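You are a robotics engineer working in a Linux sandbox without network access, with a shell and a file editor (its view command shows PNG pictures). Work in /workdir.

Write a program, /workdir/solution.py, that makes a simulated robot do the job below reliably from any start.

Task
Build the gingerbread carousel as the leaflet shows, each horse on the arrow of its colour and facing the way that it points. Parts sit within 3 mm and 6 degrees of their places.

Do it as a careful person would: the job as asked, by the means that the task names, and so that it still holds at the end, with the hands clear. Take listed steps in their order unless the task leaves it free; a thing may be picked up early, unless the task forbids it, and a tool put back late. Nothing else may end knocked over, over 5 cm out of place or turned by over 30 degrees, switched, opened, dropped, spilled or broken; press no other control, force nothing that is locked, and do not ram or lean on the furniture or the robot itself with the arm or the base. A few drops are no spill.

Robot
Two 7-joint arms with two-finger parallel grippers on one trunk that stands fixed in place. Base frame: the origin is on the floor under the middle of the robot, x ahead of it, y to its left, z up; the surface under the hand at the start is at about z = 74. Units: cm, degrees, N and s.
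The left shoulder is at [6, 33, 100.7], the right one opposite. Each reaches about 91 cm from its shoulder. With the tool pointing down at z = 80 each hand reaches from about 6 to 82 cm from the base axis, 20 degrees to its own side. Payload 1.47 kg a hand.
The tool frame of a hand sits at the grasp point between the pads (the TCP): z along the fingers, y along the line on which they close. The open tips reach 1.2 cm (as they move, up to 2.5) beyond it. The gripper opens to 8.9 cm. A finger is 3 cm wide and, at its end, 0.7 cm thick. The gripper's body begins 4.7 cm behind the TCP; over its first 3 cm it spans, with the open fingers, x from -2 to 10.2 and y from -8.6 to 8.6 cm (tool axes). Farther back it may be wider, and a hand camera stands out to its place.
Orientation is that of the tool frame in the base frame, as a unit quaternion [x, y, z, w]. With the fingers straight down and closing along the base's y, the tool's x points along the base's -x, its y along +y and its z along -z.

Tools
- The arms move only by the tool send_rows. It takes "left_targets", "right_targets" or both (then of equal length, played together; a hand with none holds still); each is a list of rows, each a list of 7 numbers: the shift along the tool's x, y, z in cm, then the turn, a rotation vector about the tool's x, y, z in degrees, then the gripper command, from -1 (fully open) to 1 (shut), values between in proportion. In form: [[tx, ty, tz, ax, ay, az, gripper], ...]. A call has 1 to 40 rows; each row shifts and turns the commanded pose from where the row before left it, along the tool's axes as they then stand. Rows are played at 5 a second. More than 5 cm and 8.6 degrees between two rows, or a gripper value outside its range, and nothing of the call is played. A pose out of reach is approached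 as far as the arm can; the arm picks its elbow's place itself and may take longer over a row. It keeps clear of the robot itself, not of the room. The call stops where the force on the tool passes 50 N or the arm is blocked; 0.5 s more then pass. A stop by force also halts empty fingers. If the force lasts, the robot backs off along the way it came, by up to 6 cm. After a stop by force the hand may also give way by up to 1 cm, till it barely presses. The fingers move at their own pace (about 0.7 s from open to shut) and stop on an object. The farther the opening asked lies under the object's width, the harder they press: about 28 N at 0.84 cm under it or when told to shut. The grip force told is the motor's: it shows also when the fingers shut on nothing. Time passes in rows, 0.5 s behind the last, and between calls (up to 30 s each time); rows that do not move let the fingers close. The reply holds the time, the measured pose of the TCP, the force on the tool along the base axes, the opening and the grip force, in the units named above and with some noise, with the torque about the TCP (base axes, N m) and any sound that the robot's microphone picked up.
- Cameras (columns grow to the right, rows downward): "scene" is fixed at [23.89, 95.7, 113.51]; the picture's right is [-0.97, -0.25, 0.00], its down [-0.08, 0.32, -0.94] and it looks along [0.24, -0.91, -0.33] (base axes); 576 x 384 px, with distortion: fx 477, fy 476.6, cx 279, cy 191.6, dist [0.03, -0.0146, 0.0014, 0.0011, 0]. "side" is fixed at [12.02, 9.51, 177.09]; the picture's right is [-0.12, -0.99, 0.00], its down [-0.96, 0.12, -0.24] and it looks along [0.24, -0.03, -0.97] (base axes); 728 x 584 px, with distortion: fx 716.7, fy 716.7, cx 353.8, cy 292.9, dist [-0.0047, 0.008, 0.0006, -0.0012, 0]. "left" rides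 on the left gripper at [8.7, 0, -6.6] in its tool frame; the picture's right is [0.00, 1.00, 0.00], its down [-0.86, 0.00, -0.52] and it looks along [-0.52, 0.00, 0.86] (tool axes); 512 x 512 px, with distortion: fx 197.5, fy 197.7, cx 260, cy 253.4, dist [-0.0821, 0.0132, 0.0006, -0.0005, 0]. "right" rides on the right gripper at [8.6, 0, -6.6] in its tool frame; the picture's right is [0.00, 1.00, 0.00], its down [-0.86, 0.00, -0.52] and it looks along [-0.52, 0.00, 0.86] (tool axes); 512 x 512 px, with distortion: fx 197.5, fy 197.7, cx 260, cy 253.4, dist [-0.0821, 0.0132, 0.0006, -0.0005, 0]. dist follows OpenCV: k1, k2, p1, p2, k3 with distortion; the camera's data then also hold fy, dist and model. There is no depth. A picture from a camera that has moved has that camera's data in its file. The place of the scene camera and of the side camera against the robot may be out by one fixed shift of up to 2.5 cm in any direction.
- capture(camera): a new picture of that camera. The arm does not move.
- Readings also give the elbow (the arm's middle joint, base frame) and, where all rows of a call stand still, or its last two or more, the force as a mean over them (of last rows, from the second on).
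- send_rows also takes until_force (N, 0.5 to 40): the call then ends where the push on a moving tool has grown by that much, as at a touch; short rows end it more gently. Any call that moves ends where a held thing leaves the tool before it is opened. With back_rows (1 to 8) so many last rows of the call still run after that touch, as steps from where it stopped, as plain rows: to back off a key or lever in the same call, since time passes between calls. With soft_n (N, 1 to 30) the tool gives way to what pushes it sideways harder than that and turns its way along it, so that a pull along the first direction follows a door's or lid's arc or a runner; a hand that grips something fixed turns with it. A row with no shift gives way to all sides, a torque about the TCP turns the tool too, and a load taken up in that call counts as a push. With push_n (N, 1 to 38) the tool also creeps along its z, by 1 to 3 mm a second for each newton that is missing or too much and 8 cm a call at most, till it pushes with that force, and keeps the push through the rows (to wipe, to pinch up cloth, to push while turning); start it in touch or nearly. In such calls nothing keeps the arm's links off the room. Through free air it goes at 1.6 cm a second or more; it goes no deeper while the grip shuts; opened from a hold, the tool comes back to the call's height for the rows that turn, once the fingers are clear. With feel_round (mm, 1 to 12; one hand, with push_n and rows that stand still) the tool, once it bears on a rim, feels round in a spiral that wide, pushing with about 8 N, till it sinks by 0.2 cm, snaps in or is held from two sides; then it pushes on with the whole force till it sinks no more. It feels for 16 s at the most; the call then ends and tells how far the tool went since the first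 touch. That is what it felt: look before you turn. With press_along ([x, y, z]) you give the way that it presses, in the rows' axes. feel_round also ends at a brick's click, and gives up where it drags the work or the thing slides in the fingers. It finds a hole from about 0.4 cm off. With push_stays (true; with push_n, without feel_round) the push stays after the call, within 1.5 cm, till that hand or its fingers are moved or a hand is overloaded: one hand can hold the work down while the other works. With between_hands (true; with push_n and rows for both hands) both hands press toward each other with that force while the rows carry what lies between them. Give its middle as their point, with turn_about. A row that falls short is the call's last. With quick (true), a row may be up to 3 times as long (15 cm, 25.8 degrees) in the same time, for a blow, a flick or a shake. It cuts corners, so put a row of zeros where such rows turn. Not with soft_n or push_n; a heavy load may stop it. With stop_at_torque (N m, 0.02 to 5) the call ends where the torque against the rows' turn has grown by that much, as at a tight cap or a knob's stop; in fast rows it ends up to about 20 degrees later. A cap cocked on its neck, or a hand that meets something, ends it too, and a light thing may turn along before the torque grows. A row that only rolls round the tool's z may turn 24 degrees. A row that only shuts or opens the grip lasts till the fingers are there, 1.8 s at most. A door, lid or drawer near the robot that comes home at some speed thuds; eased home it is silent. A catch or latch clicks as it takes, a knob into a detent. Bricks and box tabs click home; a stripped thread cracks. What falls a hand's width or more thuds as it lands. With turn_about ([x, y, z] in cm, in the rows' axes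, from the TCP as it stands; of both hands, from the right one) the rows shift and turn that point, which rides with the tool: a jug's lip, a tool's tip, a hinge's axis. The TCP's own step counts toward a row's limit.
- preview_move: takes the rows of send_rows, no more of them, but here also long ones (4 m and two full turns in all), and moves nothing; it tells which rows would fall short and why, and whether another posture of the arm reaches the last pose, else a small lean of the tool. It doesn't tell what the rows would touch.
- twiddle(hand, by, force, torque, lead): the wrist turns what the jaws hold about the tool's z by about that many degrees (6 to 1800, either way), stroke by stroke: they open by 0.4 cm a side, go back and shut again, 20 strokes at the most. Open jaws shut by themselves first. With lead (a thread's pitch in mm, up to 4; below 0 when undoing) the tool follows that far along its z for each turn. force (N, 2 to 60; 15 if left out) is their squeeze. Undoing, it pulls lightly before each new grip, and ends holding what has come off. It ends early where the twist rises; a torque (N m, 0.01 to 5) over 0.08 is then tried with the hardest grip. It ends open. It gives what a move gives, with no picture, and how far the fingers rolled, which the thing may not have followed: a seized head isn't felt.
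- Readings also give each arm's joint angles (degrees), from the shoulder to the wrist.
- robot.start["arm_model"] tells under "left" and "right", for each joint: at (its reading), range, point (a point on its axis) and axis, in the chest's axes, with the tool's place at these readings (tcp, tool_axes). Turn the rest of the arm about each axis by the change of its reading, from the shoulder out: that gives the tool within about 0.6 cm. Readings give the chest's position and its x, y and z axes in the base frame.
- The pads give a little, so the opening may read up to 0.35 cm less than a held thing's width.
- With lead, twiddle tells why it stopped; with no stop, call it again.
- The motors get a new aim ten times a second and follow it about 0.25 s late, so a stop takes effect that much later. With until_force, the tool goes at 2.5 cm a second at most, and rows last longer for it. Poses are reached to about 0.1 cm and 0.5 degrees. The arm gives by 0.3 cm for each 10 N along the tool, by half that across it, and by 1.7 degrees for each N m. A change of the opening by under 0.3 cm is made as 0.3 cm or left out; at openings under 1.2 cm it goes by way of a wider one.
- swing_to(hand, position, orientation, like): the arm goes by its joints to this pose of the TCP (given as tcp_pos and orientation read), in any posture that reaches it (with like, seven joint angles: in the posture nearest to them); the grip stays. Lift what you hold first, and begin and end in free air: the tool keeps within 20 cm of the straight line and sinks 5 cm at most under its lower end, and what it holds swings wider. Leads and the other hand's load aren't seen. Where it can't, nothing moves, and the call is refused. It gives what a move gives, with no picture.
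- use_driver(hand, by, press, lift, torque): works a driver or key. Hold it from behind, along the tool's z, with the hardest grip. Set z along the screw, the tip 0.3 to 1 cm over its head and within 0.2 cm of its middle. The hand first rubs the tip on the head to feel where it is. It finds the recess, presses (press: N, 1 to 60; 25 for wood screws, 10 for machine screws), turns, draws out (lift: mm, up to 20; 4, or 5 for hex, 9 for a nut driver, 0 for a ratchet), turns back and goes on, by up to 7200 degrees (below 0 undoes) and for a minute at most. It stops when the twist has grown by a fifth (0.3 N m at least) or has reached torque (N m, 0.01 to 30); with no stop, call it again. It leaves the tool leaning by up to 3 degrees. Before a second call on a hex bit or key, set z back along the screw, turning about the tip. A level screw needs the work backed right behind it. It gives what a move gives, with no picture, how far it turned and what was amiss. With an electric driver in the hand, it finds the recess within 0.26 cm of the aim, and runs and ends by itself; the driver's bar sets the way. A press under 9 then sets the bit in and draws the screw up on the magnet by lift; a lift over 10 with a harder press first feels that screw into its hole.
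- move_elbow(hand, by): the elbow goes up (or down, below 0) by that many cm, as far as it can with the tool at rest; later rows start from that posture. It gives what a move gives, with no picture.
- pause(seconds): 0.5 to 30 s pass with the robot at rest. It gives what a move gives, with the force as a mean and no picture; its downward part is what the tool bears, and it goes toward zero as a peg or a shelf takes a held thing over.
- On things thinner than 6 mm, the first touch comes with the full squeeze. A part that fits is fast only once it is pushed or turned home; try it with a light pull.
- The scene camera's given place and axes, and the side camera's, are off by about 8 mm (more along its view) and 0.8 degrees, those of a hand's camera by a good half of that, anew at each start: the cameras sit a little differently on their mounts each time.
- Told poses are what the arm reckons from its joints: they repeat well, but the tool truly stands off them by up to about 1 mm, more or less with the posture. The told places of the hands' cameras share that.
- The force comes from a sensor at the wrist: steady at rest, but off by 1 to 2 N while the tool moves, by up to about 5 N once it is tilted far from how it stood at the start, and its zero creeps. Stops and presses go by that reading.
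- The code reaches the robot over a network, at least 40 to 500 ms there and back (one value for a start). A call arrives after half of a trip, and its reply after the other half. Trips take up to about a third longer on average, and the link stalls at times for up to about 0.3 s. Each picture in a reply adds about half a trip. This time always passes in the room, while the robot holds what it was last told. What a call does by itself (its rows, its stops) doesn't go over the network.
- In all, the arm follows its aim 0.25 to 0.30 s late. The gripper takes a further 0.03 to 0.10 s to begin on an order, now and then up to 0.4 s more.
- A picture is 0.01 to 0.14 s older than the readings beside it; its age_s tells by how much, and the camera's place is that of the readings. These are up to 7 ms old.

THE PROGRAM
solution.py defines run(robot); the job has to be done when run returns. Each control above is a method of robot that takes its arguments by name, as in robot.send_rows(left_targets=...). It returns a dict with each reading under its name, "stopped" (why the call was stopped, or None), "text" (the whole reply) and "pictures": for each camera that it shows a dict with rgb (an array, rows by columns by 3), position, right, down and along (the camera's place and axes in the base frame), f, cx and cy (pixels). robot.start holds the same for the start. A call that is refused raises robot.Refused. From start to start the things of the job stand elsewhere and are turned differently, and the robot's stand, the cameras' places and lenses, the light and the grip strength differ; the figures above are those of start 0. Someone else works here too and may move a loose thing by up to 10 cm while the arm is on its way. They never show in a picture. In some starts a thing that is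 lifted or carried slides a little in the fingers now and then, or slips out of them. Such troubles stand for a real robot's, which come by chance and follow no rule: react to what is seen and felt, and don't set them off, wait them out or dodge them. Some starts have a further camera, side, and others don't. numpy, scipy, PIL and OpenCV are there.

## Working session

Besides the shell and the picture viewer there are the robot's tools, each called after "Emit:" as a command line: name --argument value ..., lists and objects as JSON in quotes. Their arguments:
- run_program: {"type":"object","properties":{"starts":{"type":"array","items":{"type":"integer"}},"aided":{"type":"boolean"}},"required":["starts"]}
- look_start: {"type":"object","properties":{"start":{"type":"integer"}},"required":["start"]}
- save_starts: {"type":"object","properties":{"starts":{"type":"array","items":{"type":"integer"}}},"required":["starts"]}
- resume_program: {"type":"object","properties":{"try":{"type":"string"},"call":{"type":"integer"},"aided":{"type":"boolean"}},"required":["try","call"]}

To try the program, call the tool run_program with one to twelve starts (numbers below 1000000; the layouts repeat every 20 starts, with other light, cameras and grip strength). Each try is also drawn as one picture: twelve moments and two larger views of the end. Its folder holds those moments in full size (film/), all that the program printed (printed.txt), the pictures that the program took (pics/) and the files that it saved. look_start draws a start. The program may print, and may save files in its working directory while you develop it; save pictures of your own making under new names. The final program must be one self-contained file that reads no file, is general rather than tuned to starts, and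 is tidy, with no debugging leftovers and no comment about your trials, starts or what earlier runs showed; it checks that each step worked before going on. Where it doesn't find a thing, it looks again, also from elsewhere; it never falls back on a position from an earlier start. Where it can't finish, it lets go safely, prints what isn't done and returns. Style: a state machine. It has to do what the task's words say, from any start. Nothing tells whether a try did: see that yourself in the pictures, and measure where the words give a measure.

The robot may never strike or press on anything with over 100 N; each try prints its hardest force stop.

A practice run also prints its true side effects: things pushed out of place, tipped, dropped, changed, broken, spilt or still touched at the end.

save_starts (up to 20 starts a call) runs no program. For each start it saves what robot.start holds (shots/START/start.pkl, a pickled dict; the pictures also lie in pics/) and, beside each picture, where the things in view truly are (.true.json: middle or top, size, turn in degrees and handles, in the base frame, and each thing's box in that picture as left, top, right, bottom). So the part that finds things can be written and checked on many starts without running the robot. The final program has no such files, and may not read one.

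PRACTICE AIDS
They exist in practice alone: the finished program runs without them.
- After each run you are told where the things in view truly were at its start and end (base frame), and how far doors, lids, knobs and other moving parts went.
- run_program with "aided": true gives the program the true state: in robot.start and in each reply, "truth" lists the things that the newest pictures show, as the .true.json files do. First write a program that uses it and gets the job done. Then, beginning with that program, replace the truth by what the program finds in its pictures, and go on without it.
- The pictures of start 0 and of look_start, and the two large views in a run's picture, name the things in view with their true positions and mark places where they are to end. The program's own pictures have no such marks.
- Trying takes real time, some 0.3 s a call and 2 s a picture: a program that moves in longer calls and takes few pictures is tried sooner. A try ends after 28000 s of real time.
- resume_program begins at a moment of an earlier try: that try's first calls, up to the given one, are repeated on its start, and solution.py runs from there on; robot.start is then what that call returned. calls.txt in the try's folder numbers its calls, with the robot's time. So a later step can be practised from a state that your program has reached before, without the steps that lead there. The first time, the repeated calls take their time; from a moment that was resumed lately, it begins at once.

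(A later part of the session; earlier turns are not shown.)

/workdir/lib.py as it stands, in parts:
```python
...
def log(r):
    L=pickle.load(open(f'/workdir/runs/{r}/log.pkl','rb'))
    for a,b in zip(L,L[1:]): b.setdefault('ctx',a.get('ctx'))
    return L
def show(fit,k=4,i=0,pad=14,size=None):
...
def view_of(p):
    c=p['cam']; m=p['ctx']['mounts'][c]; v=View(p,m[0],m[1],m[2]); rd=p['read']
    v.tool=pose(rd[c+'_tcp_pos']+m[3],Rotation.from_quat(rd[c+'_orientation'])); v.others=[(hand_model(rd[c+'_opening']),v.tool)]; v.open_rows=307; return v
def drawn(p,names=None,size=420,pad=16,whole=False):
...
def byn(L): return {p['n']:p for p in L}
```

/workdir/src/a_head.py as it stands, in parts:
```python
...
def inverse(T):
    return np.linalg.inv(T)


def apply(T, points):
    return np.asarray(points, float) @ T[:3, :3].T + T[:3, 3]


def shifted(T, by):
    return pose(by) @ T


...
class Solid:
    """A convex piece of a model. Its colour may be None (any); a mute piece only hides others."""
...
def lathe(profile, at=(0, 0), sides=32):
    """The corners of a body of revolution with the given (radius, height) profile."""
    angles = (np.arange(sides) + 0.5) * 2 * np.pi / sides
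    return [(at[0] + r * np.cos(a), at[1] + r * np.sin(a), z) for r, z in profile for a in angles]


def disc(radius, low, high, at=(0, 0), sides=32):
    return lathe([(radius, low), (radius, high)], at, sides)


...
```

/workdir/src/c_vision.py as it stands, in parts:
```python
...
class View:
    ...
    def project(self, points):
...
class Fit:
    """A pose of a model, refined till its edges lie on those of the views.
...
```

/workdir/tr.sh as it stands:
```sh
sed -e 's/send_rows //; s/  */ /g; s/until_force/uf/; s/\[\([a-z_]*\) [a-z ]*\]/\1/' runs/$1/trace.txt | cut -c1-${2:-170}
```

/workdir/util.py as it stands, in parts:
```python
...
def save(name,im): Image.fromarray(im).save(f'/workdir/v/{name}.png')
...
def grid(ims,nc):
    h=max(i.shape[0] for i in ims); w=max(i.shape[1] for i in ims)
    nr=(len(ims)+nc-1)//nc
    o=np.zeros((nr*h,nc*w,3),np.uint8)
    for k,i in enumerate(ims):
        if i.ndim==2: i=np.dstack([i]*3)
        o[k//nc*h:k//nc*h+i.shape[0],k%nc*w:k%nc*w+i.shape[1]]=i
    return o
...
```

```bash
cd /workdir && sh tr.sh 022_start1 230 | sed -n '/== calibrate/,$p' | cut -c1-900 | head -190
```

```text
== calibrate_cameras -> choose n 46 cpu 39.6 [('yellow horse', ([2.9, -22.8], -180)), ('purple horse', ([2.9, -28.0], 1)), ('pink horse', ([2.9, -33.2], -179)), ('blue horse', ([2.9, -17.6], 0)), ('green horse', ([2.9, -38.4], 1))
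== choose -> approach n 46 cpu 0.0 column left 331 316
#47 t116.1 approach swing_to left 0 [27.76, 21.01, 95.93] e(-19.71 -10.30 -6.46) F[-0.1, 0.5, 0.5] o8.87 g0.2 
 fit column sup 0.86 n 65 [-0.066 0.041 -0.002 0. 0. 0.642 -0.039] rel [-14.406 16.525 -2.983] yaw 0.9 tilt 0.0
#49 t118.8 approach left 7 [33.93, 17.68, 89.83] e(0.04 -0.00 0.03) F[-0.4, -0.2, 0.4] o5.0 g0.0 
 fit column sup 0.82 n 351 [ 0.028 -0.016 -0. 0. 0. -0.152 -0.02 ] rel [-14.377 16.509 -2.983] yaw 0.8 tilt 0.0
 fit column sup 0.83 n 416 [ 0.002 0.002 -0.048 0. 0. 0.348 -0.016] rel [-14.404 16.527 -3.031] yaw 1.3 tilt 0.0
== approach column -> take n 50 cpu 0.9 
#51 t123.0 take left 13 {'uf': 4} [33.94, 17.69, 84.14] e(0.05 0.00 -0.02) F[0.1, -0.2, 0.2] o5.0 g0.0 
#52 t124.2 take left 1 [33.95, 17.69, 84.15] e(0.06 0.00 -0.01) F[0.2, 0.2, 0.2] o3.6 g0.3 
#53 t125.9 take left 2 [33.95, 17.69, 84.15] e(0.06 0.00 -0.01) F[-0.2, 0.3, 0.2] o3.57 g1.7 
#54 t127.5 take left 2 [33.95, 17.69, 84.15] e(0.06 0.00 -0.01) F[0.0, 0.1, 0.3] o3.57 g0.1 
#55 t128.8 take left 2 [33.95, 17.69, 84.15] e(0.06 0.00 -0.01) F[0.0, 0.0, 0.1] o3.57 g2.4 
== take column -> carry n 55 cpu 0.0 grasp [-0.037 0. 8.795] tilt 0.2
#56 t133.0 carry left 17 [48.56, 1.28, 89.71] e(0.07 -0.01 0.03) F[-0.2, 0.5, -0.5] o3.57 g2.3 
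#57 t134.1 carry left 2 {'uf': 3} [48.56, 1.29, 89.74] e(0.07 0.00 0.06) F[-0.1, 0.3, 0.0] o3.57 g1.9 
== carry column -> line_up n 57 cpu 0.0 
 fit column sup 0.82 n 403 [-0.016 0.052 0.042 0.684 0.457 0.251 -0.007] rel [ 0.118 -0.016 2.517] yaw -14.7 tilt 0.9
 fit column sup 0.83 n 401 [-0.086 0.049 0.103 0.702 -0.35 -0.312 0.013] rel [0.09 0.02 2.456] yaw -14.2 tilt 1.1
 fit base sup 0.94 n 636 [ 0.027 -0.047 -0.007 -0.112 -0.072 -0.158 -0.015] rel [ 0.027 -0.047 -0.007] yaw -0.2 tilt 0.1
== line_up column -> enter n 58 cpu 0.6 grasp [ 0.008 -0.039 8.837] tilt 1.0
#59 t137.1 enter left 7 [48.63, 1.3, 87.72] e(0.02 0.03 0.00) m(0.16 0.05 0.50) F[-0.3, -0.1, -0.4] o3.57 g2.1 
#60 t138.5 enter left 3 [48.64, 1.25, 87.48] e(0.05 0.01 -0.03) m(0.03 -0.01 0.26) F[-0.4, 0.3, 0.0] o3.57 g2.4 
#61 t141.0 enter left 9 {'uf': 2.5} [48.63, 1.22, 86.67] e(0.04 -0.02 0.02) m(0.02 -0.04 -0.55) F[-0.2, 0.1, -0.5] o3.57 g2.4 
 fit column sup 0.85 n 367 [-0.024 0.001 0.011 0.053 -0.4 -0.198 -0.01 ] rel [-0.025 0.017 -0.563] yaw -14.4 tilt 0.5
 fit column sup 0.85 n 370 [-0.046 -0.001 0.032 0.026 0.552 -0.108 -0. ] rel [-0.047 0.036 -0.583] yaw -14.5 tilt 0.5
== enter column -> sink n 62 cpu 0.6 miss [-0.027 0.02 -0.556] grasp [-0.069 -0.046 8.848] tilt 0.9
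#63 t144.4 sink left 9 {'uf': 3} [48.6, 1.22, 85.63] e(0.01 -0.02 0.06) m(-0.06 0.02 -1.60) F[0.0, -0.1, -0.3] o3.57 g2.2 
== sink column -> release n 63 cpu 0.0 miss [-0.057 0.02 -1.596]
#64 t145.5 release left 1 [48.61, 1.22, 85.63] e(0.02 -0.02 0.06) F[-0.1, 0.0, 0.2] o4.96 g0.0 
#65 t147.4 release left 6 [48.59, 1.22, 91.68] e(-0.00 -0.02 0.11) F[-0.2, 0.1, -0.2] o4.96 g0.0 
== release column -> check n 65 cpu 0.0 
 fit base sup 0.94 n 581 [-0.006 0.002 -0.013 0.066 0.018 -0.003 -0.007] rel [-0.006 0.002 -0.013] yaw -0.0 tilt 0.1
 fit column sup 0.86 n 309 [-0.022 -0.057 -0.016 -0.4 -0.404 0.204 0.003] rel [-0.041 -0.045 -1.628] yaw -14.0 tilt 0.5
== check column -> choose n 66 cpu 0.6 
== choose column -> approach n 66 cpu 0.0 roof left 0 288
#67 t149.7 approach left 3 [48.61, 1.25, 95.96] e(0.02 0.01 0.07) F[-0.3, 0.1, 0.3] o4.96 g0.1 
#68 t151.4 approach swing_to left 0 [41.85, 31.3, 95.83] e(-6.74 30.06 -0.06) F[0.3, 0.4, 0.0] o4.96 g0.0 
 fit roof sup 0.94 n 1124 [0.034 0.018 0.021 0. 0. 0.082 0.061] rel [ 0.551 29.987 -3.105] yaw -0.0 tilt 0.0
#70 t155.2 approach left 11 [48.89, 31.23, 81.36] e(0.08 -0.02 0.03) F[-0.2, -0.2, 0.1] o5.37 g0.1 
 fit roof sup 0.87 n 1467 [0.104 0.027 0.054 0. 0. 0.016 0.004] rel [ 0.655 30.014 -3.05 ] yaw 0.0 tilt 0.0
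 fit roof sup 0.76 n 2589 [0.089 0.022 0.044 0. 0. 0.029 0.01 ] rel [ 0.64 30.009 -3.06 ] yaw 0.0 tilt 0.0
== approach roof -> take n 71 cpu 1.4 
#72 t158.6 take left 7 {'uf': 4} [48.91, 31.24, 78.62] e(0.01 -0.04 -0.01) F[0.1, -0.1, 0.0] o5.37 g0.0 
#73 t159.8 take left 1 [48.91, 31.27, 78.65] e(0.01 -0.01 0.02) F[0.0, 1.2, 0.3] o4.08 g0.6 
#74 t161.2 take left 2 [48.9, 31.25, 78.65] e(-0.00 -0.03 0.02) F[-0.1, 0.8, 0.2] o3.91 g2.9 
== take roof -> carry n 74 cpu 0.0 grasp [-0.003 0. 3.324] tilt 0.1
#75 t166.3 carry left 22 [44.69, 12.55, 97.25] e(-0.01 -0.09 0.04) F[-0.2, 0.0, -1.6] o3.91 g2.2 
#76 t167.5 carry left 2 {'uf': 3} [44.69, 12.59, 97.24] e(-0.01 -0.05 0.03) F[-0.4, 0.0, -1.8] o3.91 g2.6 
== carry roof -> line_up n 76 cpu 0.0 
 fit roof sup 0.84 n 1467 [ 0.032 0.022 -0.027 -0.044 0.735 -0.072 0. ] rel [-3.72 11.309 15.556] yaw -71.7 tilt 0.4
 fit roof sup 0.84 n 1467 [ 0.032 0.022 -0.027 -0.044 -0.258 -0.072 0. ] rel [-3.72 11.309 15.556] yaw -71.7 tilt 0.4
 fit base sup 0.96 n 424 [ 0.017 0.026 -0.034 -0.095 0.055 -0.012 -0.007] rel [ 0.017 0.026 -0.034] yaw -0.0 tilt 0.1
#78 t171.8 line_up left 9 [48.59, 1.28, 97.24] e(0.06 -0.05 0.03) F[0.2, 0.1, -1.3] o3.91 g1.8 
== line_up roof -> enter n 78 cpu 1.5 grasp [0.056 0.024 3.298] tilt 0.6
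#79 t174.9 enter left 12 [48.58, 1.34, 92.2] e(0.05 0.01 0.05) m(0.05 -0.01 0.55) F[-0.1, -0.2, -1.3] o3.91 g2.6 
#80 t176.5 enter left 4 [48.62, 1.29, 91.97] e(0.12 -0.02 0.07) m(0.08 -0.03 0.32) F[-0.2, -0.2, -1.7] o3.91 g2.4 
#81 t177.6 enter left 2 [48.52, 1.27, 91.94] e(0.08 -0.07 0.06) m(-0.02 -0.05 0.29) F[-0.1, 0.0, -1.4] o3.91 g2.2 
#82 t180.1 enter left 9 {'uf': 2.5} [48.5, 1.3, 91.03] e(0.06 -0.04 0.04) m(-0.04 -0.02 -0.62) F[0.0, -0.1, -1.2] o3.91 g2.3 
 fit roof sup 0.80 n 1465 [-0.021 0.02 -0.018 0.032 0.024 -0.038 -0.004] rel [-0.058 0.007 9.364] yaw -72.0 tilt 0.2
 fit roof sup 0.80 n 1465 [-0.021 0.02 -0.018 0.032 0.024 -0.038 -0.004] rel [-0.058 0.007 9.364] yaw -72.0 tilt 0.2
== enter roof -> sink n 83 cpu 1.5 miss [-0.067 -0.007 -0.602] grasp [0.036 0.044 3.28 ] tilt 0.6
#84 t184.8 sink left 11 {'uf': 3} [48.53, 1.31, 89.64] e(0.09 -0.03 0.06) m(-0.04 0.00 -1.99) F[-0.2, 0.3, -0.9] o3.91 g2.5 
== sink roof -> release n 84 cpu 0.0 miss [-0.037 0.003 -1.992]
#85 t186.0 release left 1 [48.53, 1.31, 89.65] e(0.09 -0.03 0.07) F[0.0, 0.0, -0.3] o5.41 g0.1 
#86 t187.5 release left 4 [48.49, 1.32, 92.81] e(0.05 -0.02 0.08) F[0.0, 0.0, -0.3] o5.41 g0.0 
== release roof -> check n 86 cpu 0.0 
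 fit roof sup 0.84 n 1450 [-0.037 0.023 -0.071 -0.158 -0.004 -0.122 0.009] rel [-0.037 0.023 7.929] yaw -0.1 tilt 0.2
== check roof -> choose n 87 cpu 0.5 
== choose roof -> approach n 87 cpu 0.0 cone left 345 330
#88 t189.7 approach left 3 [48.51, 1.3, 96.41] e(0.07 -0.04 0.07) F[0.2, -0.1, 0.1] o5.41 g0.1 
#89 t191.9 approach swing_to left 0 [27.54, 28.68, 96.38] e(-20.90 27.34 0.04) F[0.0, -0.1, 0.3] o5.41 g0.2 
 fit cone sup 1.00 n 93 [ 0.373 -0.095 -0.001 0. 0. -0.034 -0.042] rel [-15.609 26.008 -3.008] yaw -1.0 tilt 0.0
#91 t194.8 approach left 8 [32.74, 27.14, 84.79] e(0.03 -0.04 0.07) F[0.3, 0.2, 0.0] o6.53 g0.0 
 fit cone sup 0.88 n 147 [ 0.013 0.005 -0.008 0. 0. 2.745 -0.056] rel [-15.595 26.013 -3.016] yaw 1.8 tilt 0.0
 fit cone sup 0.92 n 240 [-0.011 0.01 -0.053 0. 0. 1.51 -0.047] rel [-15.62 26.019 -3.061] yaw 0.6 tilt 0.0
== approach cone -> take n 92 cpu 0.6 
#93 t199.2 take left 15 {'uf': 4} [32.78, 27.13, 78.15] e(0.08 -0.06 0.08) F[-0.1, 0.1, -0.1] o6.53 g0.1 
#94 t200.3 take left 1 [32.78, 27.14, 78.15] e(0.08 -0.05 0.08) F[0.1, -0.1, 0.4] o5.2 g0.1 
#95 t201.8 take left 2 [32.78, 27.14, 78.15] e(0.08 -0.05 0.08) F[0.0, -0.1, 0.2] o5.13 g0.0 
#96 t203.4 take left 2 [32.78, 27.14, 78.15] e(0.08 -0.05 0.08) F[-0.1, 0.0, 0.2] o5.0 g0.0 
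#97 t204.9 take left 2 [32.77, 27.14, 78.15] e(0.07 -0.05 0.08) F[0.0, 0.1, 0.1] o5.0 g2.0 
== take cone -> carry n 97 cpu 0.0 grasp [-0.077 0. 2.825] tilt 0.2
#98 t210.9 carry left 26 [48.63, 1.18, 94.23] e(0.05 -0.07 0.07) F[0.0, -0.2, -0.1] o5.0 g1.7 
#99 t212.0 carry left 2 {'uf': 3} [48.62, 1.2, 94.23] e(0.04 -0.05 0.07) F[0.2, -0.2, -0.3] o5.0 g1.7 
== carry cone -> line_up n 99 cpu 0.0 
 fit cone sup 0.60 n 193 [-0.037 0.037 0.042 0.43 -0.226 -0.71 -0.001] rel [-0.018 -0.061 12.978] yaw -14.4 tilt 0.2
 fit cone sup 0.63 n 190 [-0.082 0.044 0.056 0.479 1.034 0.395 0.039] rel [-0.198 0.044 12.98 ] yaw -15.4 tilt 5.9
 fit roof sup 0.90 n 1166 [ 0.015 -0.012 -0.102 -0.128 -0.072 0.059 0.013] rel [-0.022 0.011 7.898] yaw -0.1 tilt 0.1
 fit roof sup 0.90 n 1167 [-0. -0. -0. 0. 0. 0.001 0.013] rel [-0.047 0.041 7.898] yaw -0.1 tilt 0.1
== line_up cone -> enter n 100 cpu 0.9 grasp [-0.12 0.027 2.867] tilt 0.3
#101 t215.4 enter left 7 [48.65, 1.29, 92.23] e(0.04 0.01 0.13) m(0.03 0.02 0.63) F[0.1, 0.0, -0.4] o5.0 g2.1 
#102 t216.9 enter left 4 [48.57, 1.23, 91.88] e(-0.01 -0.04 0.11) m(-0.05 -0.04 0.28) F[0.2, 0.3, -0.2] o5.0 g2.2 
#103 t218.1 enter left 2 [48.59, 1.22, 91.9] e(-0.03 -0.08 0.11) m(-0.03 -0.05 0.30) F[0.1, -0.1, -0.2] o5.0 g1.2 
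#104 t220.6 enter left 9 {'uf': 2.5} [48.65, 1.35, 91.01] e(0.03 0.05 0.12) m(0.03 0.08 -0.59) F[0.0, 0.1, 0.0] o5.0 g1.7 
 fit cone sup 0.63 n 192 [-0.061 0.011 0.046 0.001 -0.697 -0.072 0.024] rel [-0.088 0.151 9.713] yaw -14.3 tilt 0.9
 fit cone sup 0.64 n 187 [-0.057 0.022 0.029 0.007 0.229 -0.045 0.039] rel [-0.191 0.2 9.745] yaw -14.3 tilt 4.9
== enter cone -> sink n 105 cpu 0.7 miss [-0.042 0.108 -0.635] grasp [-0.201 0.039 2.911] tilt 0.9
#106 t223.9 sink left 8 {'uf': 3} [48.6, 1.29, 90.04] e(-0.02 -0.01 0.14) m(-0.09 0.05 -1.61) F[0.2, -0.4, -0.4] o5.0 g2.0 
== sink cone -> release n 106 cpu 0.0 miss [-0.092 0.048 -1.605]
#107 t225.3 release left 1 [48.6, 1.29, 90.06] e(-0.02 -0.01 0.16) F[0.3, -0.2, 0.0] o6.49 g0.1 
#108 t227.4 release left 7 [48.58, 1.25, 97.09] e(-0.04 -0.05 0.20) F[0.0, -0.3, -0.3] o6.49 g0.1 
== release cone -> check n 108 cpu 0.0 
 fit roof sup 0.85 n 1298 [-0.019 0.015 -0.104 -0.079 -0.081 -0.045 0.026] rel [-0.056 0.038 7.896] yaw -0.2 tilt 0.1
 fit cone sup 0.72 n 141 [-0.076 -0.024 -0.074 0.386 0.84 0.635 -0.023] rel [-0.1 0.011 8.672] yaw -13.0 tilt 0.8
== check cone -> choose n 109 cpu 0.6 
#110 t229.7 choose left 3 [48.6, 1.23, 100.62] e(-0.02 -0.07 0.14) F[0.1, -0.3, 0.0] o6.49 g0.1 
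#111 t232.3 choose swing_to left 0 [35.01, 44.87, 108.38] e(-13.61 43.57 7.90) F[0.1, -0.1, 0.1] o6.49 g0.0 
== choose cone -> approach n 111 cpu 0.0 star right 1 90
#112 t234.7 approach swing_to right 0 [30.16, -15.84, 100.56] e(-4.87 24.83 -7.93) F[0.1, 0.2, 0.0] o8.87 g0.1 
 fit star sup 0.88 n 38 [ 0.001 0.014 -0. 0. 0. 2.451 -0.011] rel [-11.591 -16.893 -1.589] yaw 0.2 tilt 0.0
#114 t238.2 approach right 11 [37.13, -15.68, 85.83] e(-0.02 0.04 0.05) F[0.2, 0.3, 0.1] o1.97 g0.1 
 fit star sup 0.90 n 67 [-0.004 -0.021 0.001 0. 0. -0.041 -0.006] rel [-11.595 -16.914 -1.588] yaw 0.1 tilt 0.0
 fit star sup 0.89 n 107 [ 0. -0.016 0.008 0. 0. -0.056 -0.008] rel [-11.591 -16.91 -1.582] yaw 0.1 tilt 0.0
== approach star -> take n 115 cpu 0.6 
#116 t240.2 take right 8 {'uf': 4} [37.14, -15.67, 85.16] e(-0.01 0.06 2.75) F[0.0, 0.3, 0.3] o1.97 g0.1 stopped in row 3 (right hand): the force on the tool changed by as much as 
#117 t241.4 take right 7 {'uf': 4} [37.15, -15.66, 85.17] e(-0.00 0.07 2.76) F[0.2, 0.7, 1.2] o1.97 g0.1 stopped in row 2 (right hand): the force on the tool changed by as much as 
#118 t242.3 take right 1 [37.15, -15.67, 85.17] e(0.00 -0.01 0.00) F[0.2, 0.6, 1.5] o1.97 g0.2 
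== take star -> choose n 118 cpu 0.0 
== choose star -> approach n 118 cpu 0.0 star right 1 90
#119 t244.6 approach right 7 [37.16, -15.65, 100.52] e(0.01 0.01 -0.07) F[0.2, 0.3, 0.1] o1.97 g0.0 
#120 t245.9 approach swing_to right 0 [30.17, -15.83, 100.59] e(-6.98 -0.17 0.00) F[-0.3, 0.6, 0.1] o1.97 g0.1 
 fit star sup 0.94 n 38 [ 0.006 0.011 0. 0. 0. 0.07 -0.018] rel [-11.585 -16.899 -1.582] yaw 0.2 tilt 0.0
#122 t249.3 approach right 11 [37.09, -15.68, 85.77] e(-0.07 0.04 -0.01) F[0.0, 0.2, 0.0] o1.97 g0.1 
 fit star sup 0.93 n 66 [-0.009 -0.017 0.001 0. 0. -0.386 -0.004] rel [-11.594 -16.916 -1.581] yaw -0.2 tilt 0.0
 fit star sup 0.93 n 104 [-0.001 -0.015 0.012 0. 0. -0.44 -0.007] rel [-11.586 -16.913 -1.57 ] yaw -0.3 tilt 0.0
== approach star -> take n 123 cpu 0.7 
#124 t251.3 take right 8 {'uf': 4} [37.18, -15.72, 85.16] e(0.02 0.02 2.74) F[-0.1, 0.4, 0.0] o1.97 g0.0 stopped in row 3 (right hand): the force on the tool changed by as much as 
#125 t252.5 take right 7 {'uf': 4} [37.18, -15.71, 85.14] e(0.02 0.03 2.72) F[0.0, 0.2, 1.1] o1.97 g0.1 stopped in row 2 (right hand): the force on the tool changed by as much as 
#126 t253.4 take right 1 [37.17, -15.72, 85.15] e(-0.01 -0.01 0.01) F[0.0, 0.3, 1.1] o1.97 g0.7 
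== take star -> choose n 126 cpu 0.0 
== choose star -> approach n 126 cpu 0.0 star right 0 90
#127 t255.6 approach right 7 [37.15, -15.79, 100.51] e(-0.03 -0.08 -0.08) F[-0.1, 0.3, 0.0] o1.97 g0.1 
#128 t256.8 approach swing_to right 0 [30.12, -15.76, 100.57] e(-7.06 -0.05 -0.02) F[0.1, 0.5, 0.1] o1.97 g0.0 
 fit star sup 0.96 n 38 [ 0.02 0.051 -0. 0. 0. 0.383 -0.019] rel [-11.566 -16.862 -1.57 ] yaw 0.1 tilt 0.0
#130 t260.2 approach right 11 [37.17, -15.69, 85.77] e(-0.01 -0.01 -0.02) F[0.3, 0.3, 0.0] o1.97 g0.1 
 fit star sup 0.93 n 66 [-0.038 -0.06 0.001 0. 0. 0.132 -0.004] rel [-11.604 -16.922 -1.569] yaw 0.3 tilt 0.0
 fit star sup 0.93 n 104 [-0.018 -0.048 0.025 0. 0. -0.366 -0.004] rel [-11.584 -16.91 -1.545] yaw -0.2 tilt 0.0
== approach star -> take n 131 cpu 0.6 
#132 t262.2 take right 8 {'uf': 4} [37.22, -15.64, 85.14] e(0.06 0.09 2.69) F[0.1, 0.5, -0.1] o1.97 g0.1 stopped in row 3 (right hand): the force on the tool changed by as much as 
#133 t263.4 take right 7 {'uf': 4} [37.26, -15.65, 85.11] e(0.10 0.08 2.66) F[-0.1, 0.1, 0.1] o1.97 g0.1 stopped in row 2 (right hand): the force on the tool changed by as much as 
#134 t264.3 take right 1 [37.17, -15.69, 85.13] e(-0.09 -0.04 0.02) F[0.2, 0.1, 0.2] o1.97 g0.1 
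== take star -> choose n 134 cpu 0.0 
== choose star -> approach n 134 cpu 0.0 star right 0 90
#135 t266.5 approach right 7 [37.1, -15.76, 100.61] e(-0.16 -0.11 0.02) F[0.3, 0.5, 0.0] o1.97 g0.2 
#136 t267.8 approach swing_to right 0 [30.11, -15.78, 100.55] e(-7.15 -0.13 -0.04) F[-0.2, 0.1, -0.1] o1.97 g0.0 
 fit star sup 0.94 n 38 [-0.033 0.025 -0. 0. 0. 0.24 -0.018] rel [-11.617 -16.884 -1.545] yaw -0.0 tilt 0.0
#138 t271.2 approach right 11 [37.09, -15.71, 85.78] e(-0.04 -0.00 -0.04) F[0.3, 0.3, 0.0] o1.97 g0.0 
 fit star sup 0.94 n 66 [ 0.055 -0.015 -0. 0. 0. -0.038 -0.004] rel [-11.562 -16.899 -1.545] yaw -0.0 tilt 0.0
 fit star sup 0.94 n 104 [ 0.024 -0.011 -0.034 0. 0. -0.137 -0.004] rel [-11.593 -16.895 -1.579] yaw -0.1 tilt 0.0
== approach star -> take n 139 cpu 0.6 
#140 t273.3 take right 8 {'uf': 4} [37.13, -15.69, 85.16] e(-0.02 0.03 2.74) F[0.1, 0.4, -0.1] o1.97 g0.0 stopped in row 3 (right hand): the force on the tool changed by as much as 
#141 t274.5 take right 7 {'uf': 4} [37.15, -15.68, 85.16] e(0.00 0.04 2.74) F[-0.1, 0.3, 0.9] o1.97 g0.5 stopped in row 2 (right hand): the force on the tool changed by as much as 
#142 t275.4 take right 1 [37.15, -15.69, 85.16] e(0.00 -0.01 0.00) F[0.0, 0.5, 0.8] o1.97 g0.0 
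== take star -> choose n 142 cpu 0.0 
== choose star -> approach n 142 cpu 0.0 star right 0 90
#143 t277.5 approach right 7 [37.16, -15.79, 100.58] e(0.01 -0.11 -0.01) F[0.3, -0.1, -0.3] o1.97 g0.0 
#144 t278.8 approach swing_to right 0 [30.18, -15.77, 100.56] e(-6.97 -0.09 -0.03) F[0.1, 0.2, 0.1] o1.97 g0.0 
 fit star sup 0.94 n 38 [ 0.022 0.002 -0. 0. 0. 0.367 -0.008] rel [-11.571 -16.893 -1.579] yaw 0.2 tilt 0.0
#146 t282.2 approach right 11 [37.16, -15.69, 85.81] e(-0.01 0.03 0.02) F[0.2, 0.4, 0.1] o1.97 g0.0 
 fit star sup 0.90 n 67 [ 0.001 -0.043 0.001 0. 0. 0.014 -0.009] rel [-11.57 -16.937 -1.578] yaw 0.2 tilt 0.0
 fit star sup 0.95 n 104 [-0. -0.031 0.001 0. 0. -0.402 -0.007] rel [-11.571 -16.924 -1.578] yaw -0.2 tilt 0.0
== approach star -> take n 147 cpu 0.6 
#148 t284.3 take right 8 {'uf': 4} [37.16, -15.66, 85.13] e(-0.01 0.09 2.71) F[0.0, 0.4, 1.4] o1.97 g0.1 stopped in row 4 (right hand): the force on the tool changed by as much as 
#149 t285.5 take right 7 {'uf': 4} [37.21, -15.65, 85.13] e(0.04 0.10 2.71) F[-0.1, 0.2, 1.4] o1.97 g0.2 stopped in row 2 (right hand): the force on the tool changed by as much as 
#150 t286.4 take right 1 [37.2, -15.66, 85.13] e(-0.01 -0.01 0.00) F[0.0, 0.4, 1.5] o1.97 g0.1 
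== take star -> choose n 150 cpu 0.0 
== choose star -> approach n 150 cpu 0.0 star right 0 90
#151 t288.6 approach right 7 [37.24, -15.73, 100.59] e(0.03 -0.08 0.00) F[0.0, 0.5, 0.1] o1.97 g0.0 
#152 t289.8 approach swing_to right 0 [30.18, -15.78, 100.64] e(-7.03 -0.13 0.05) F[-0.1, 0.1, -0.1] o1.97 g0.2 
 fit star sup 0.92 n 38 [-0.014 0.038 -0. 0. 0. 0.005 -0.007] rel [-11.584 -16.887 -1.578] yaw -0.2 tilt 0.0
#154 t293.2 approach right 11 [37.11, -15.72, 85.78] e(-0.05 -0.01 -0.01) F[0.3, 0.2, 0.2] o1.97 g0.0 
 fit star sup 0.90 n 68 [-0.007 -0.015 0.002 0. 0. 0.533 -0.006] rel [-11.591 -16.902 -1.576] yaw 0.4 tilt 0.0
 fit star sup 0.89 n 106 [-0.001 -0.011 0.01 0. 0. 0.364 -0.006] rel [-11.586 -16.898 -1.568] yaw 0.2 tilt 0.0
== approach star -> take n 155 cpu 0.6 
#156 t295.3 take right 8 {'uf': 4} [37.17, -15.68, 85.16] e(0.01 0.04 2.73) F[-0.1, 0.3, 1.3] o1.97 g0.1 stopped in row 3 (right hand): the force on the tool changed by as much as 
#157 t296.4 take right 7 {'uf': 4} [37.21, -15.66, 85.16] e(0.05 0.06 2.73) F[0.2, 0.4, 0.8] o1.97 g0.9 stopped in row 2 (right hand): the force on the tool changed by as much as 
#158 t297.4 take right 1 [37.1, -15.7, 85.15] e(-0.11 -0.04 -0.01) F[0.2, 0.1, -0.2] o1.97 g0.1 
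== take star -> choose n 158 cpu 0.0 
 MISHAP the star could not be taken to its seat
== choose star -> give_up n 158 cpu 0.0 star right 0 90
== give_up star -> None n 158 cpu 0.0 
```

View /workdir/runs/022_start1/film.png

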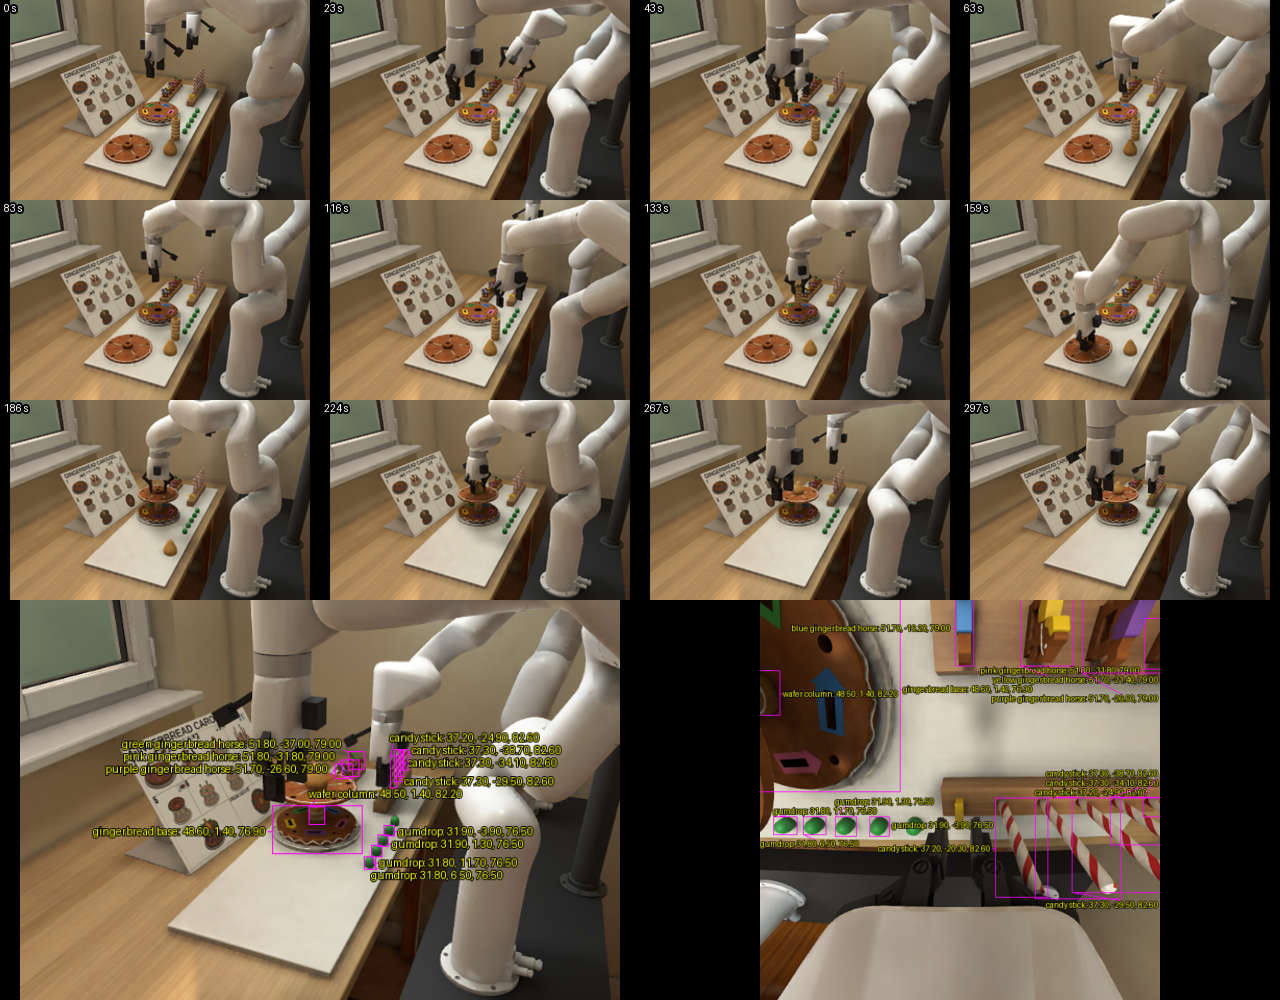

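```bash
cd /workdir && cat > t.py <<'E'
from lib import *
L=byn(log('022_start1'))
save('c',grid([drawn(L[n],['cone'],size=500) for n in (90,92,100,105,109)]+[drawn(L[115],['star'],size=500)],3))
E
python t.py; sed -n 1,60p util.py
```

```text
import pickle, json, numpy as np, cv2
from PIL import Image
def load(s): return pickle.load(open(f'/workdir/shots/{s}/start.pkl','rb'))
def truth(s):
    return json.load(open(f'/workdir/shots/{s}/pics/000_scene.true.json'))['things']
def save(name,im): Image.fromarray(im).save(f'/workdir/v/{name}.png')
def up(im,k,interp=cv2.INTER_CUBIC): return cv2.resize(im,None,fx=k,fy=k,interpolation=interp)
def grid(ims,nc):
    h=max(i.shape[0] for i in ims); w=max(i.shape[1] for i in ims)
    nr=(len(ims)+nc-1)//nc
    o=np.zeros((nr*h,nc*w,3),np.uint8)
    for k,i in enumerate(ims):
        if i.ndim==2: i=np.dstack([i]*3)
        o[k//nc*h:k//nc*h+i.shape[0],k%nc*w:k%nc*w+i.shape[1]]=i
    return o
def K(p): return np.array([[p['f'],0,p['cx']],[0,p['fy'],p['cy']],[0,0,1]])
def ray(p,uv):
    n=cv2.undistortPointsIter(np.array(uv,float).reshape(-1,1,2),K(p),np.array(p['dist'],float),None,None,(3,50,1e-9)).reshape(-1,2)
    R=np.array([p['right'],p['down'],p['along']])
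    d=np.c_[n,np.ones(len(n))]@R
    return d/np.linalg.norm(d,axis=1,keepdims=True)
def onz(p,uv,z):
    d=ray(p,uv); o=np.array(p['position'])
    return o+d*((z-o[2])/d[:,2:3])
def tri(obs):
    A=np.zeros((3,3));b=np.zeros(3)
    for p,uv in obs:
        d=ray(p,uv)[0]; M=np.eye(3)-np.outer(d,d); A+=M; b+=M@np.array(p['position'])
    return np.linalg.solve(A,b)
np.set_printoptions(precision=2,suppress=True,linewidth=200)
from scipy.spatial.transform import Rotation as Rot
def proj(p,P):
    R=np.array([p['right'],p['down'],p['along']]); c=(np.asarray(P,float)-p['position'])@R.T
    x=c[...,0]/c[...,2]; y=c[...,1]/c[...,2]; r=x*x+y*y; k1,k2,p1,p2,k3=p['dist']
    g=1+r*(k1+r*(k2+r*k3))
    return np.stack([p['f']*(x*g+2*p1*x*y+p2*(r+2*x*x))+p['cx'],p['fy']*(y*g+p1*(r+2*y*y)+2*p2*x*y)+p['cy']],-1)
def rect(p,o,ex,ey,w,h,res):
    u=(np.arange(int(w/res))-int(w/res)//2)*res; v=(np.arange(int(h/res))-int(h/res)//2)*res
    P=np.array(o)+u[None,:,None]*np.array(ex)-v[:,None,None]*np.array(ey)
    uv=proj(p,P).astype(np.float32)
    return cv2.remap(p['rgb'],uv[...,0],uv[...,1],cv2.INTER_CUBIC)
def ruled(im,res,step=1.0):
    im=im.copy();h,w=im.shape[:2];o=im.copy()
    for k in range(-30,31):
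        c=(0,255,255) if k%5==0 else (255,255,255)
        cv2.line(o,(int(w//2+k*step/res),0),(int(w//2+k*step/res),h),c,1);cv2.line(o,(0,int(h//2+k*step/res)),(w,int(h//2+k*step/res)),c,1)
    return cv2.addWeighted(im,.7,o,.3,0)
def fk(m,q):
    R=Rot.identity();t=np.zeros(3);pts=[]
    for a,pt,ax,qq in zip(m['at'],m['point'],m['axis'],q):
        pt=np.array(pt);pts.append(R.apply(pt)+t); r=Rot.from_rotvec(np.array(ax)/np.linalg.norm(ax)*np.radians(qq-a))
        t=t+R.apply(pt-r.apply(pt));R=R*r
    pts.append(R.apply(m['tcp'])+t)
    return np.array(pts)+[0,0,100.7]
def plot(x,y,c=None,w=760,h=500,title=''):
    im=np.full((h,w,3),255,np.uint8); x=np.asarray(x,float); y=np.asarray(y,float)
    X=lambda v:(45+(v-x.min())/(np.ptp(x)+1e-9)*(w-60)); Y=lambda v:(h-25-(v-y.min())/(np.ptp(y)+1e-9)*(h-50))
    for v in np.linspace(x.min(),x.max(),9): cv2.line(im,(int(X(v)),20),(int(X(v)),h-25),(225,225,225)); cv2.putText(im,'%.2f'%v,(int(X(v))-15,h-8),0,.4,(0,0,0))
    for v in np.linspace(y.min(),y.max(),9): cv2.line(im,(45,int(Y(v))),(w,int(Y(v))),(225,225,225)); cv2.putText(im,'%.2f'%v,(2,int(Y(v))),0,.4,(0,0,0))
    c=np.zeros(len(x)) if c is None else (np.asarray(c,float)-np.min(c))/(np.ptp(c)+1e-9)
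```

View /workdir/v/c.png

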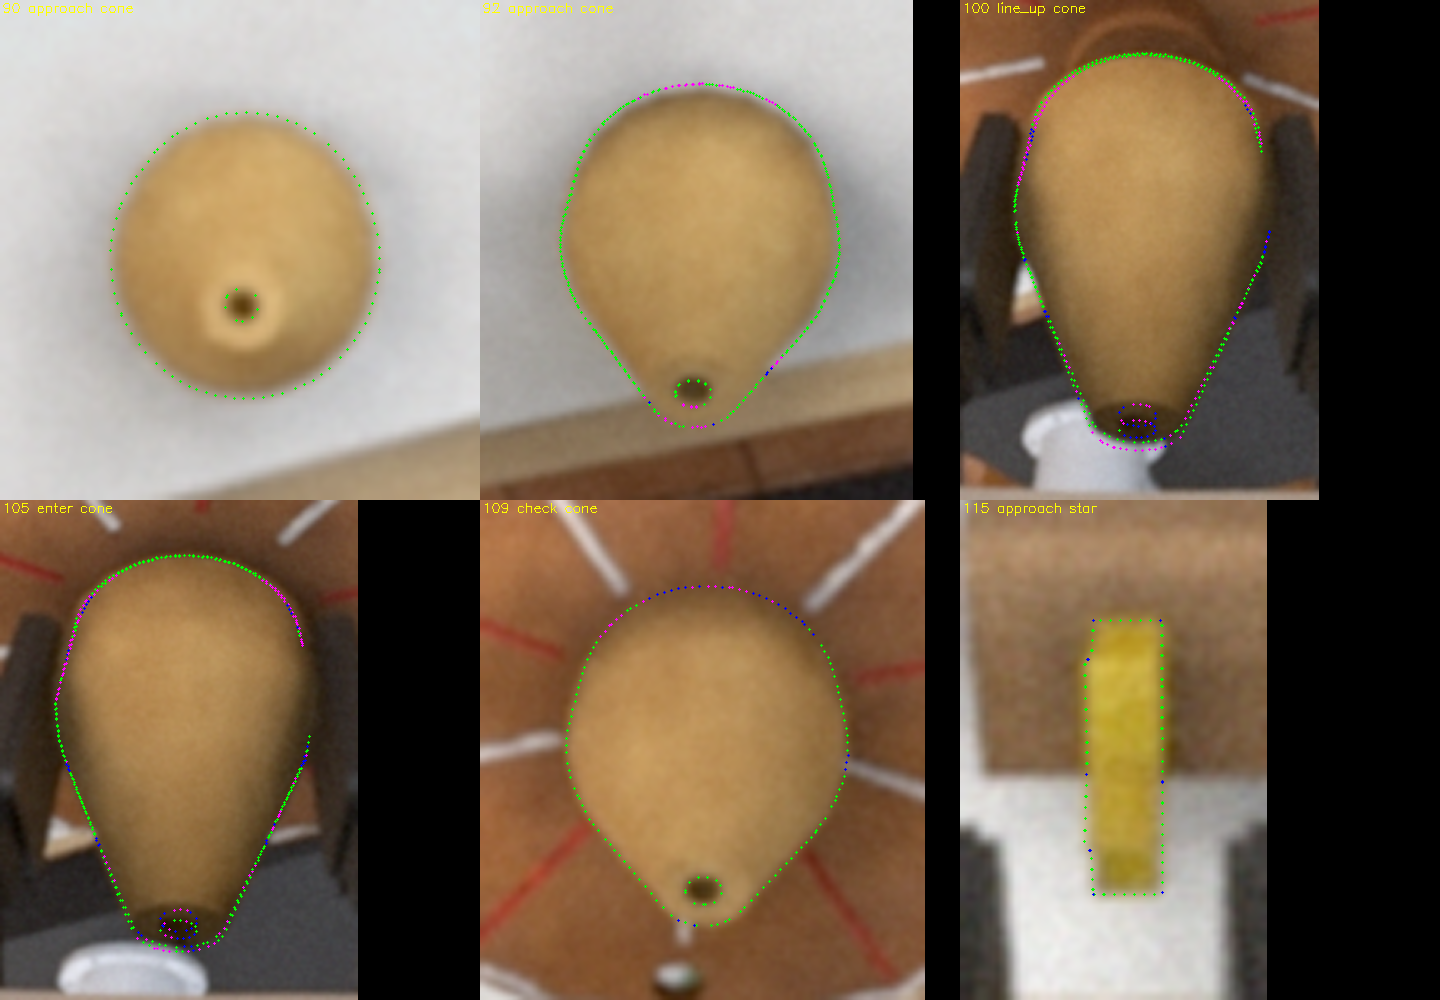

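```bash
cd /workdir && cat > t.py <<'E'
from lib import *
from scipy.optimize import minimize
L=byn(log('022_start1'))
V={n:view_of(L[n]) for n in (90,92,100,105,109)}
P={n:[f['pose'] for f in L[n]['fits'] if f['name']=='cone'][0] for n in V}
P[90]=P[92]=[f['pose'] for f in L[92]['fits'] if f['name']=='cone'][0]
def model(x): return [Solid('tan',lathe([(x[0],0),(x[1],x[2]),(x[3],x[4]),(x[5],x[6])])),Solid('dark',disc(x[7],x[6],x[6]+.002,sides=12))]
x=np.array([2.55,2.55,1.9,2.36,2.45,.68,5.7,.28])
Fit.SWELL=.005
for it in range(6):
    M=model(x); fits=[]
    f=Fit([V[90],V[92]],M,P[90],(.1,.1,.02,0,0,0),reaches=(3,2)); P[90]=P[92]=f.pose; fits.append(f)
    for n in (100,105,109):
        f=Fit([V[n]],M,P[n],(.1,.1,.05,.5,.5,0),reaches=(3,2)); P[n]=f.pose; fits.append(f)
    print(x,[round(f.support,2) for f in fits])
    # collect found edge pixels, fit silhouettes by nearest distance
    data=[(c.view,f.pose,c.found,c.normal,c.weight,np.array([k=='dark' for k in c.colours])) for f in fits for c in f.contours]
    def res(y):
        M=model(y[:8]); out=[]
        for k,(v,T,found,nrm,w,dark) in enumerate(data):
            j=max(k-1,0); T=shifted(T,y[8+3*j:11+3*j])
            for piece,sel in((M[0],~dark),(M[1],dark)):
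                uv=v.project(apply(T,piece.points)); h=ConvexHull(uv).equations
                out.append((found[sel]@h[:,:2].T+h[:,2]).max(1)*np.sqrt(w[sel]))
        return np.r_[np.concatenate(out),y[8:]/np.array([.1,.1,.02]+[.1,.1,.05]*3)*.6]
    r=least_squares(res,np.r_[x,np.zeros(12)],loss='cauchy',f_scale=.6,diff_step=None,x_scale=.1); x=r.x[:8]
print(x, P[92][:3,3],L[92]['ctx']['base'][:3,3],(inverse(L[109]['ctx']['base'])@P[109])[:3,3])
save('c',grid([show(fits[0],size=450),show(fits[0],i=1,size=450)]+[show(f,size=450) for f in fits[1:]],3))
E
python t.py
```

```text
[2.55 2.55 1.9  2.36 2.45 0.68 5.7  0.28] [0.94, 0.59, 0.57, 0.76]
[2.616 2.623 1.346 2.382 2.222 0.716 5.396 0.255] [0.94, 0.75, 0.81, 0.82]
[2.628 2.641 1.201 2.429 2.104 0.723 5.348 0.25 ] [0.93, 0.8, 0.82, 0.83]
[2.626 2.64  1.209 2.432 2.09  0.724 5.332 0.249] [0.94, 0.8, 0.83, 0.83]
[2.626 2.641 1.189 2.434 2.087 0.724 5.326 0.251] [0.95, 0.82, 0.82, 0.82]
[2.625 2.64  1.199 2.438 2.078 0.724 5.32  0.244] [0.95, 0.81, 0.81, 0.81]
[2.621 2.642 1.161 2.445 2.068 0.725 5.325 0.251] [32.679 27.296 75.602] [48.545  1.372 78.497] [-0.209  0.084  8.794]
```

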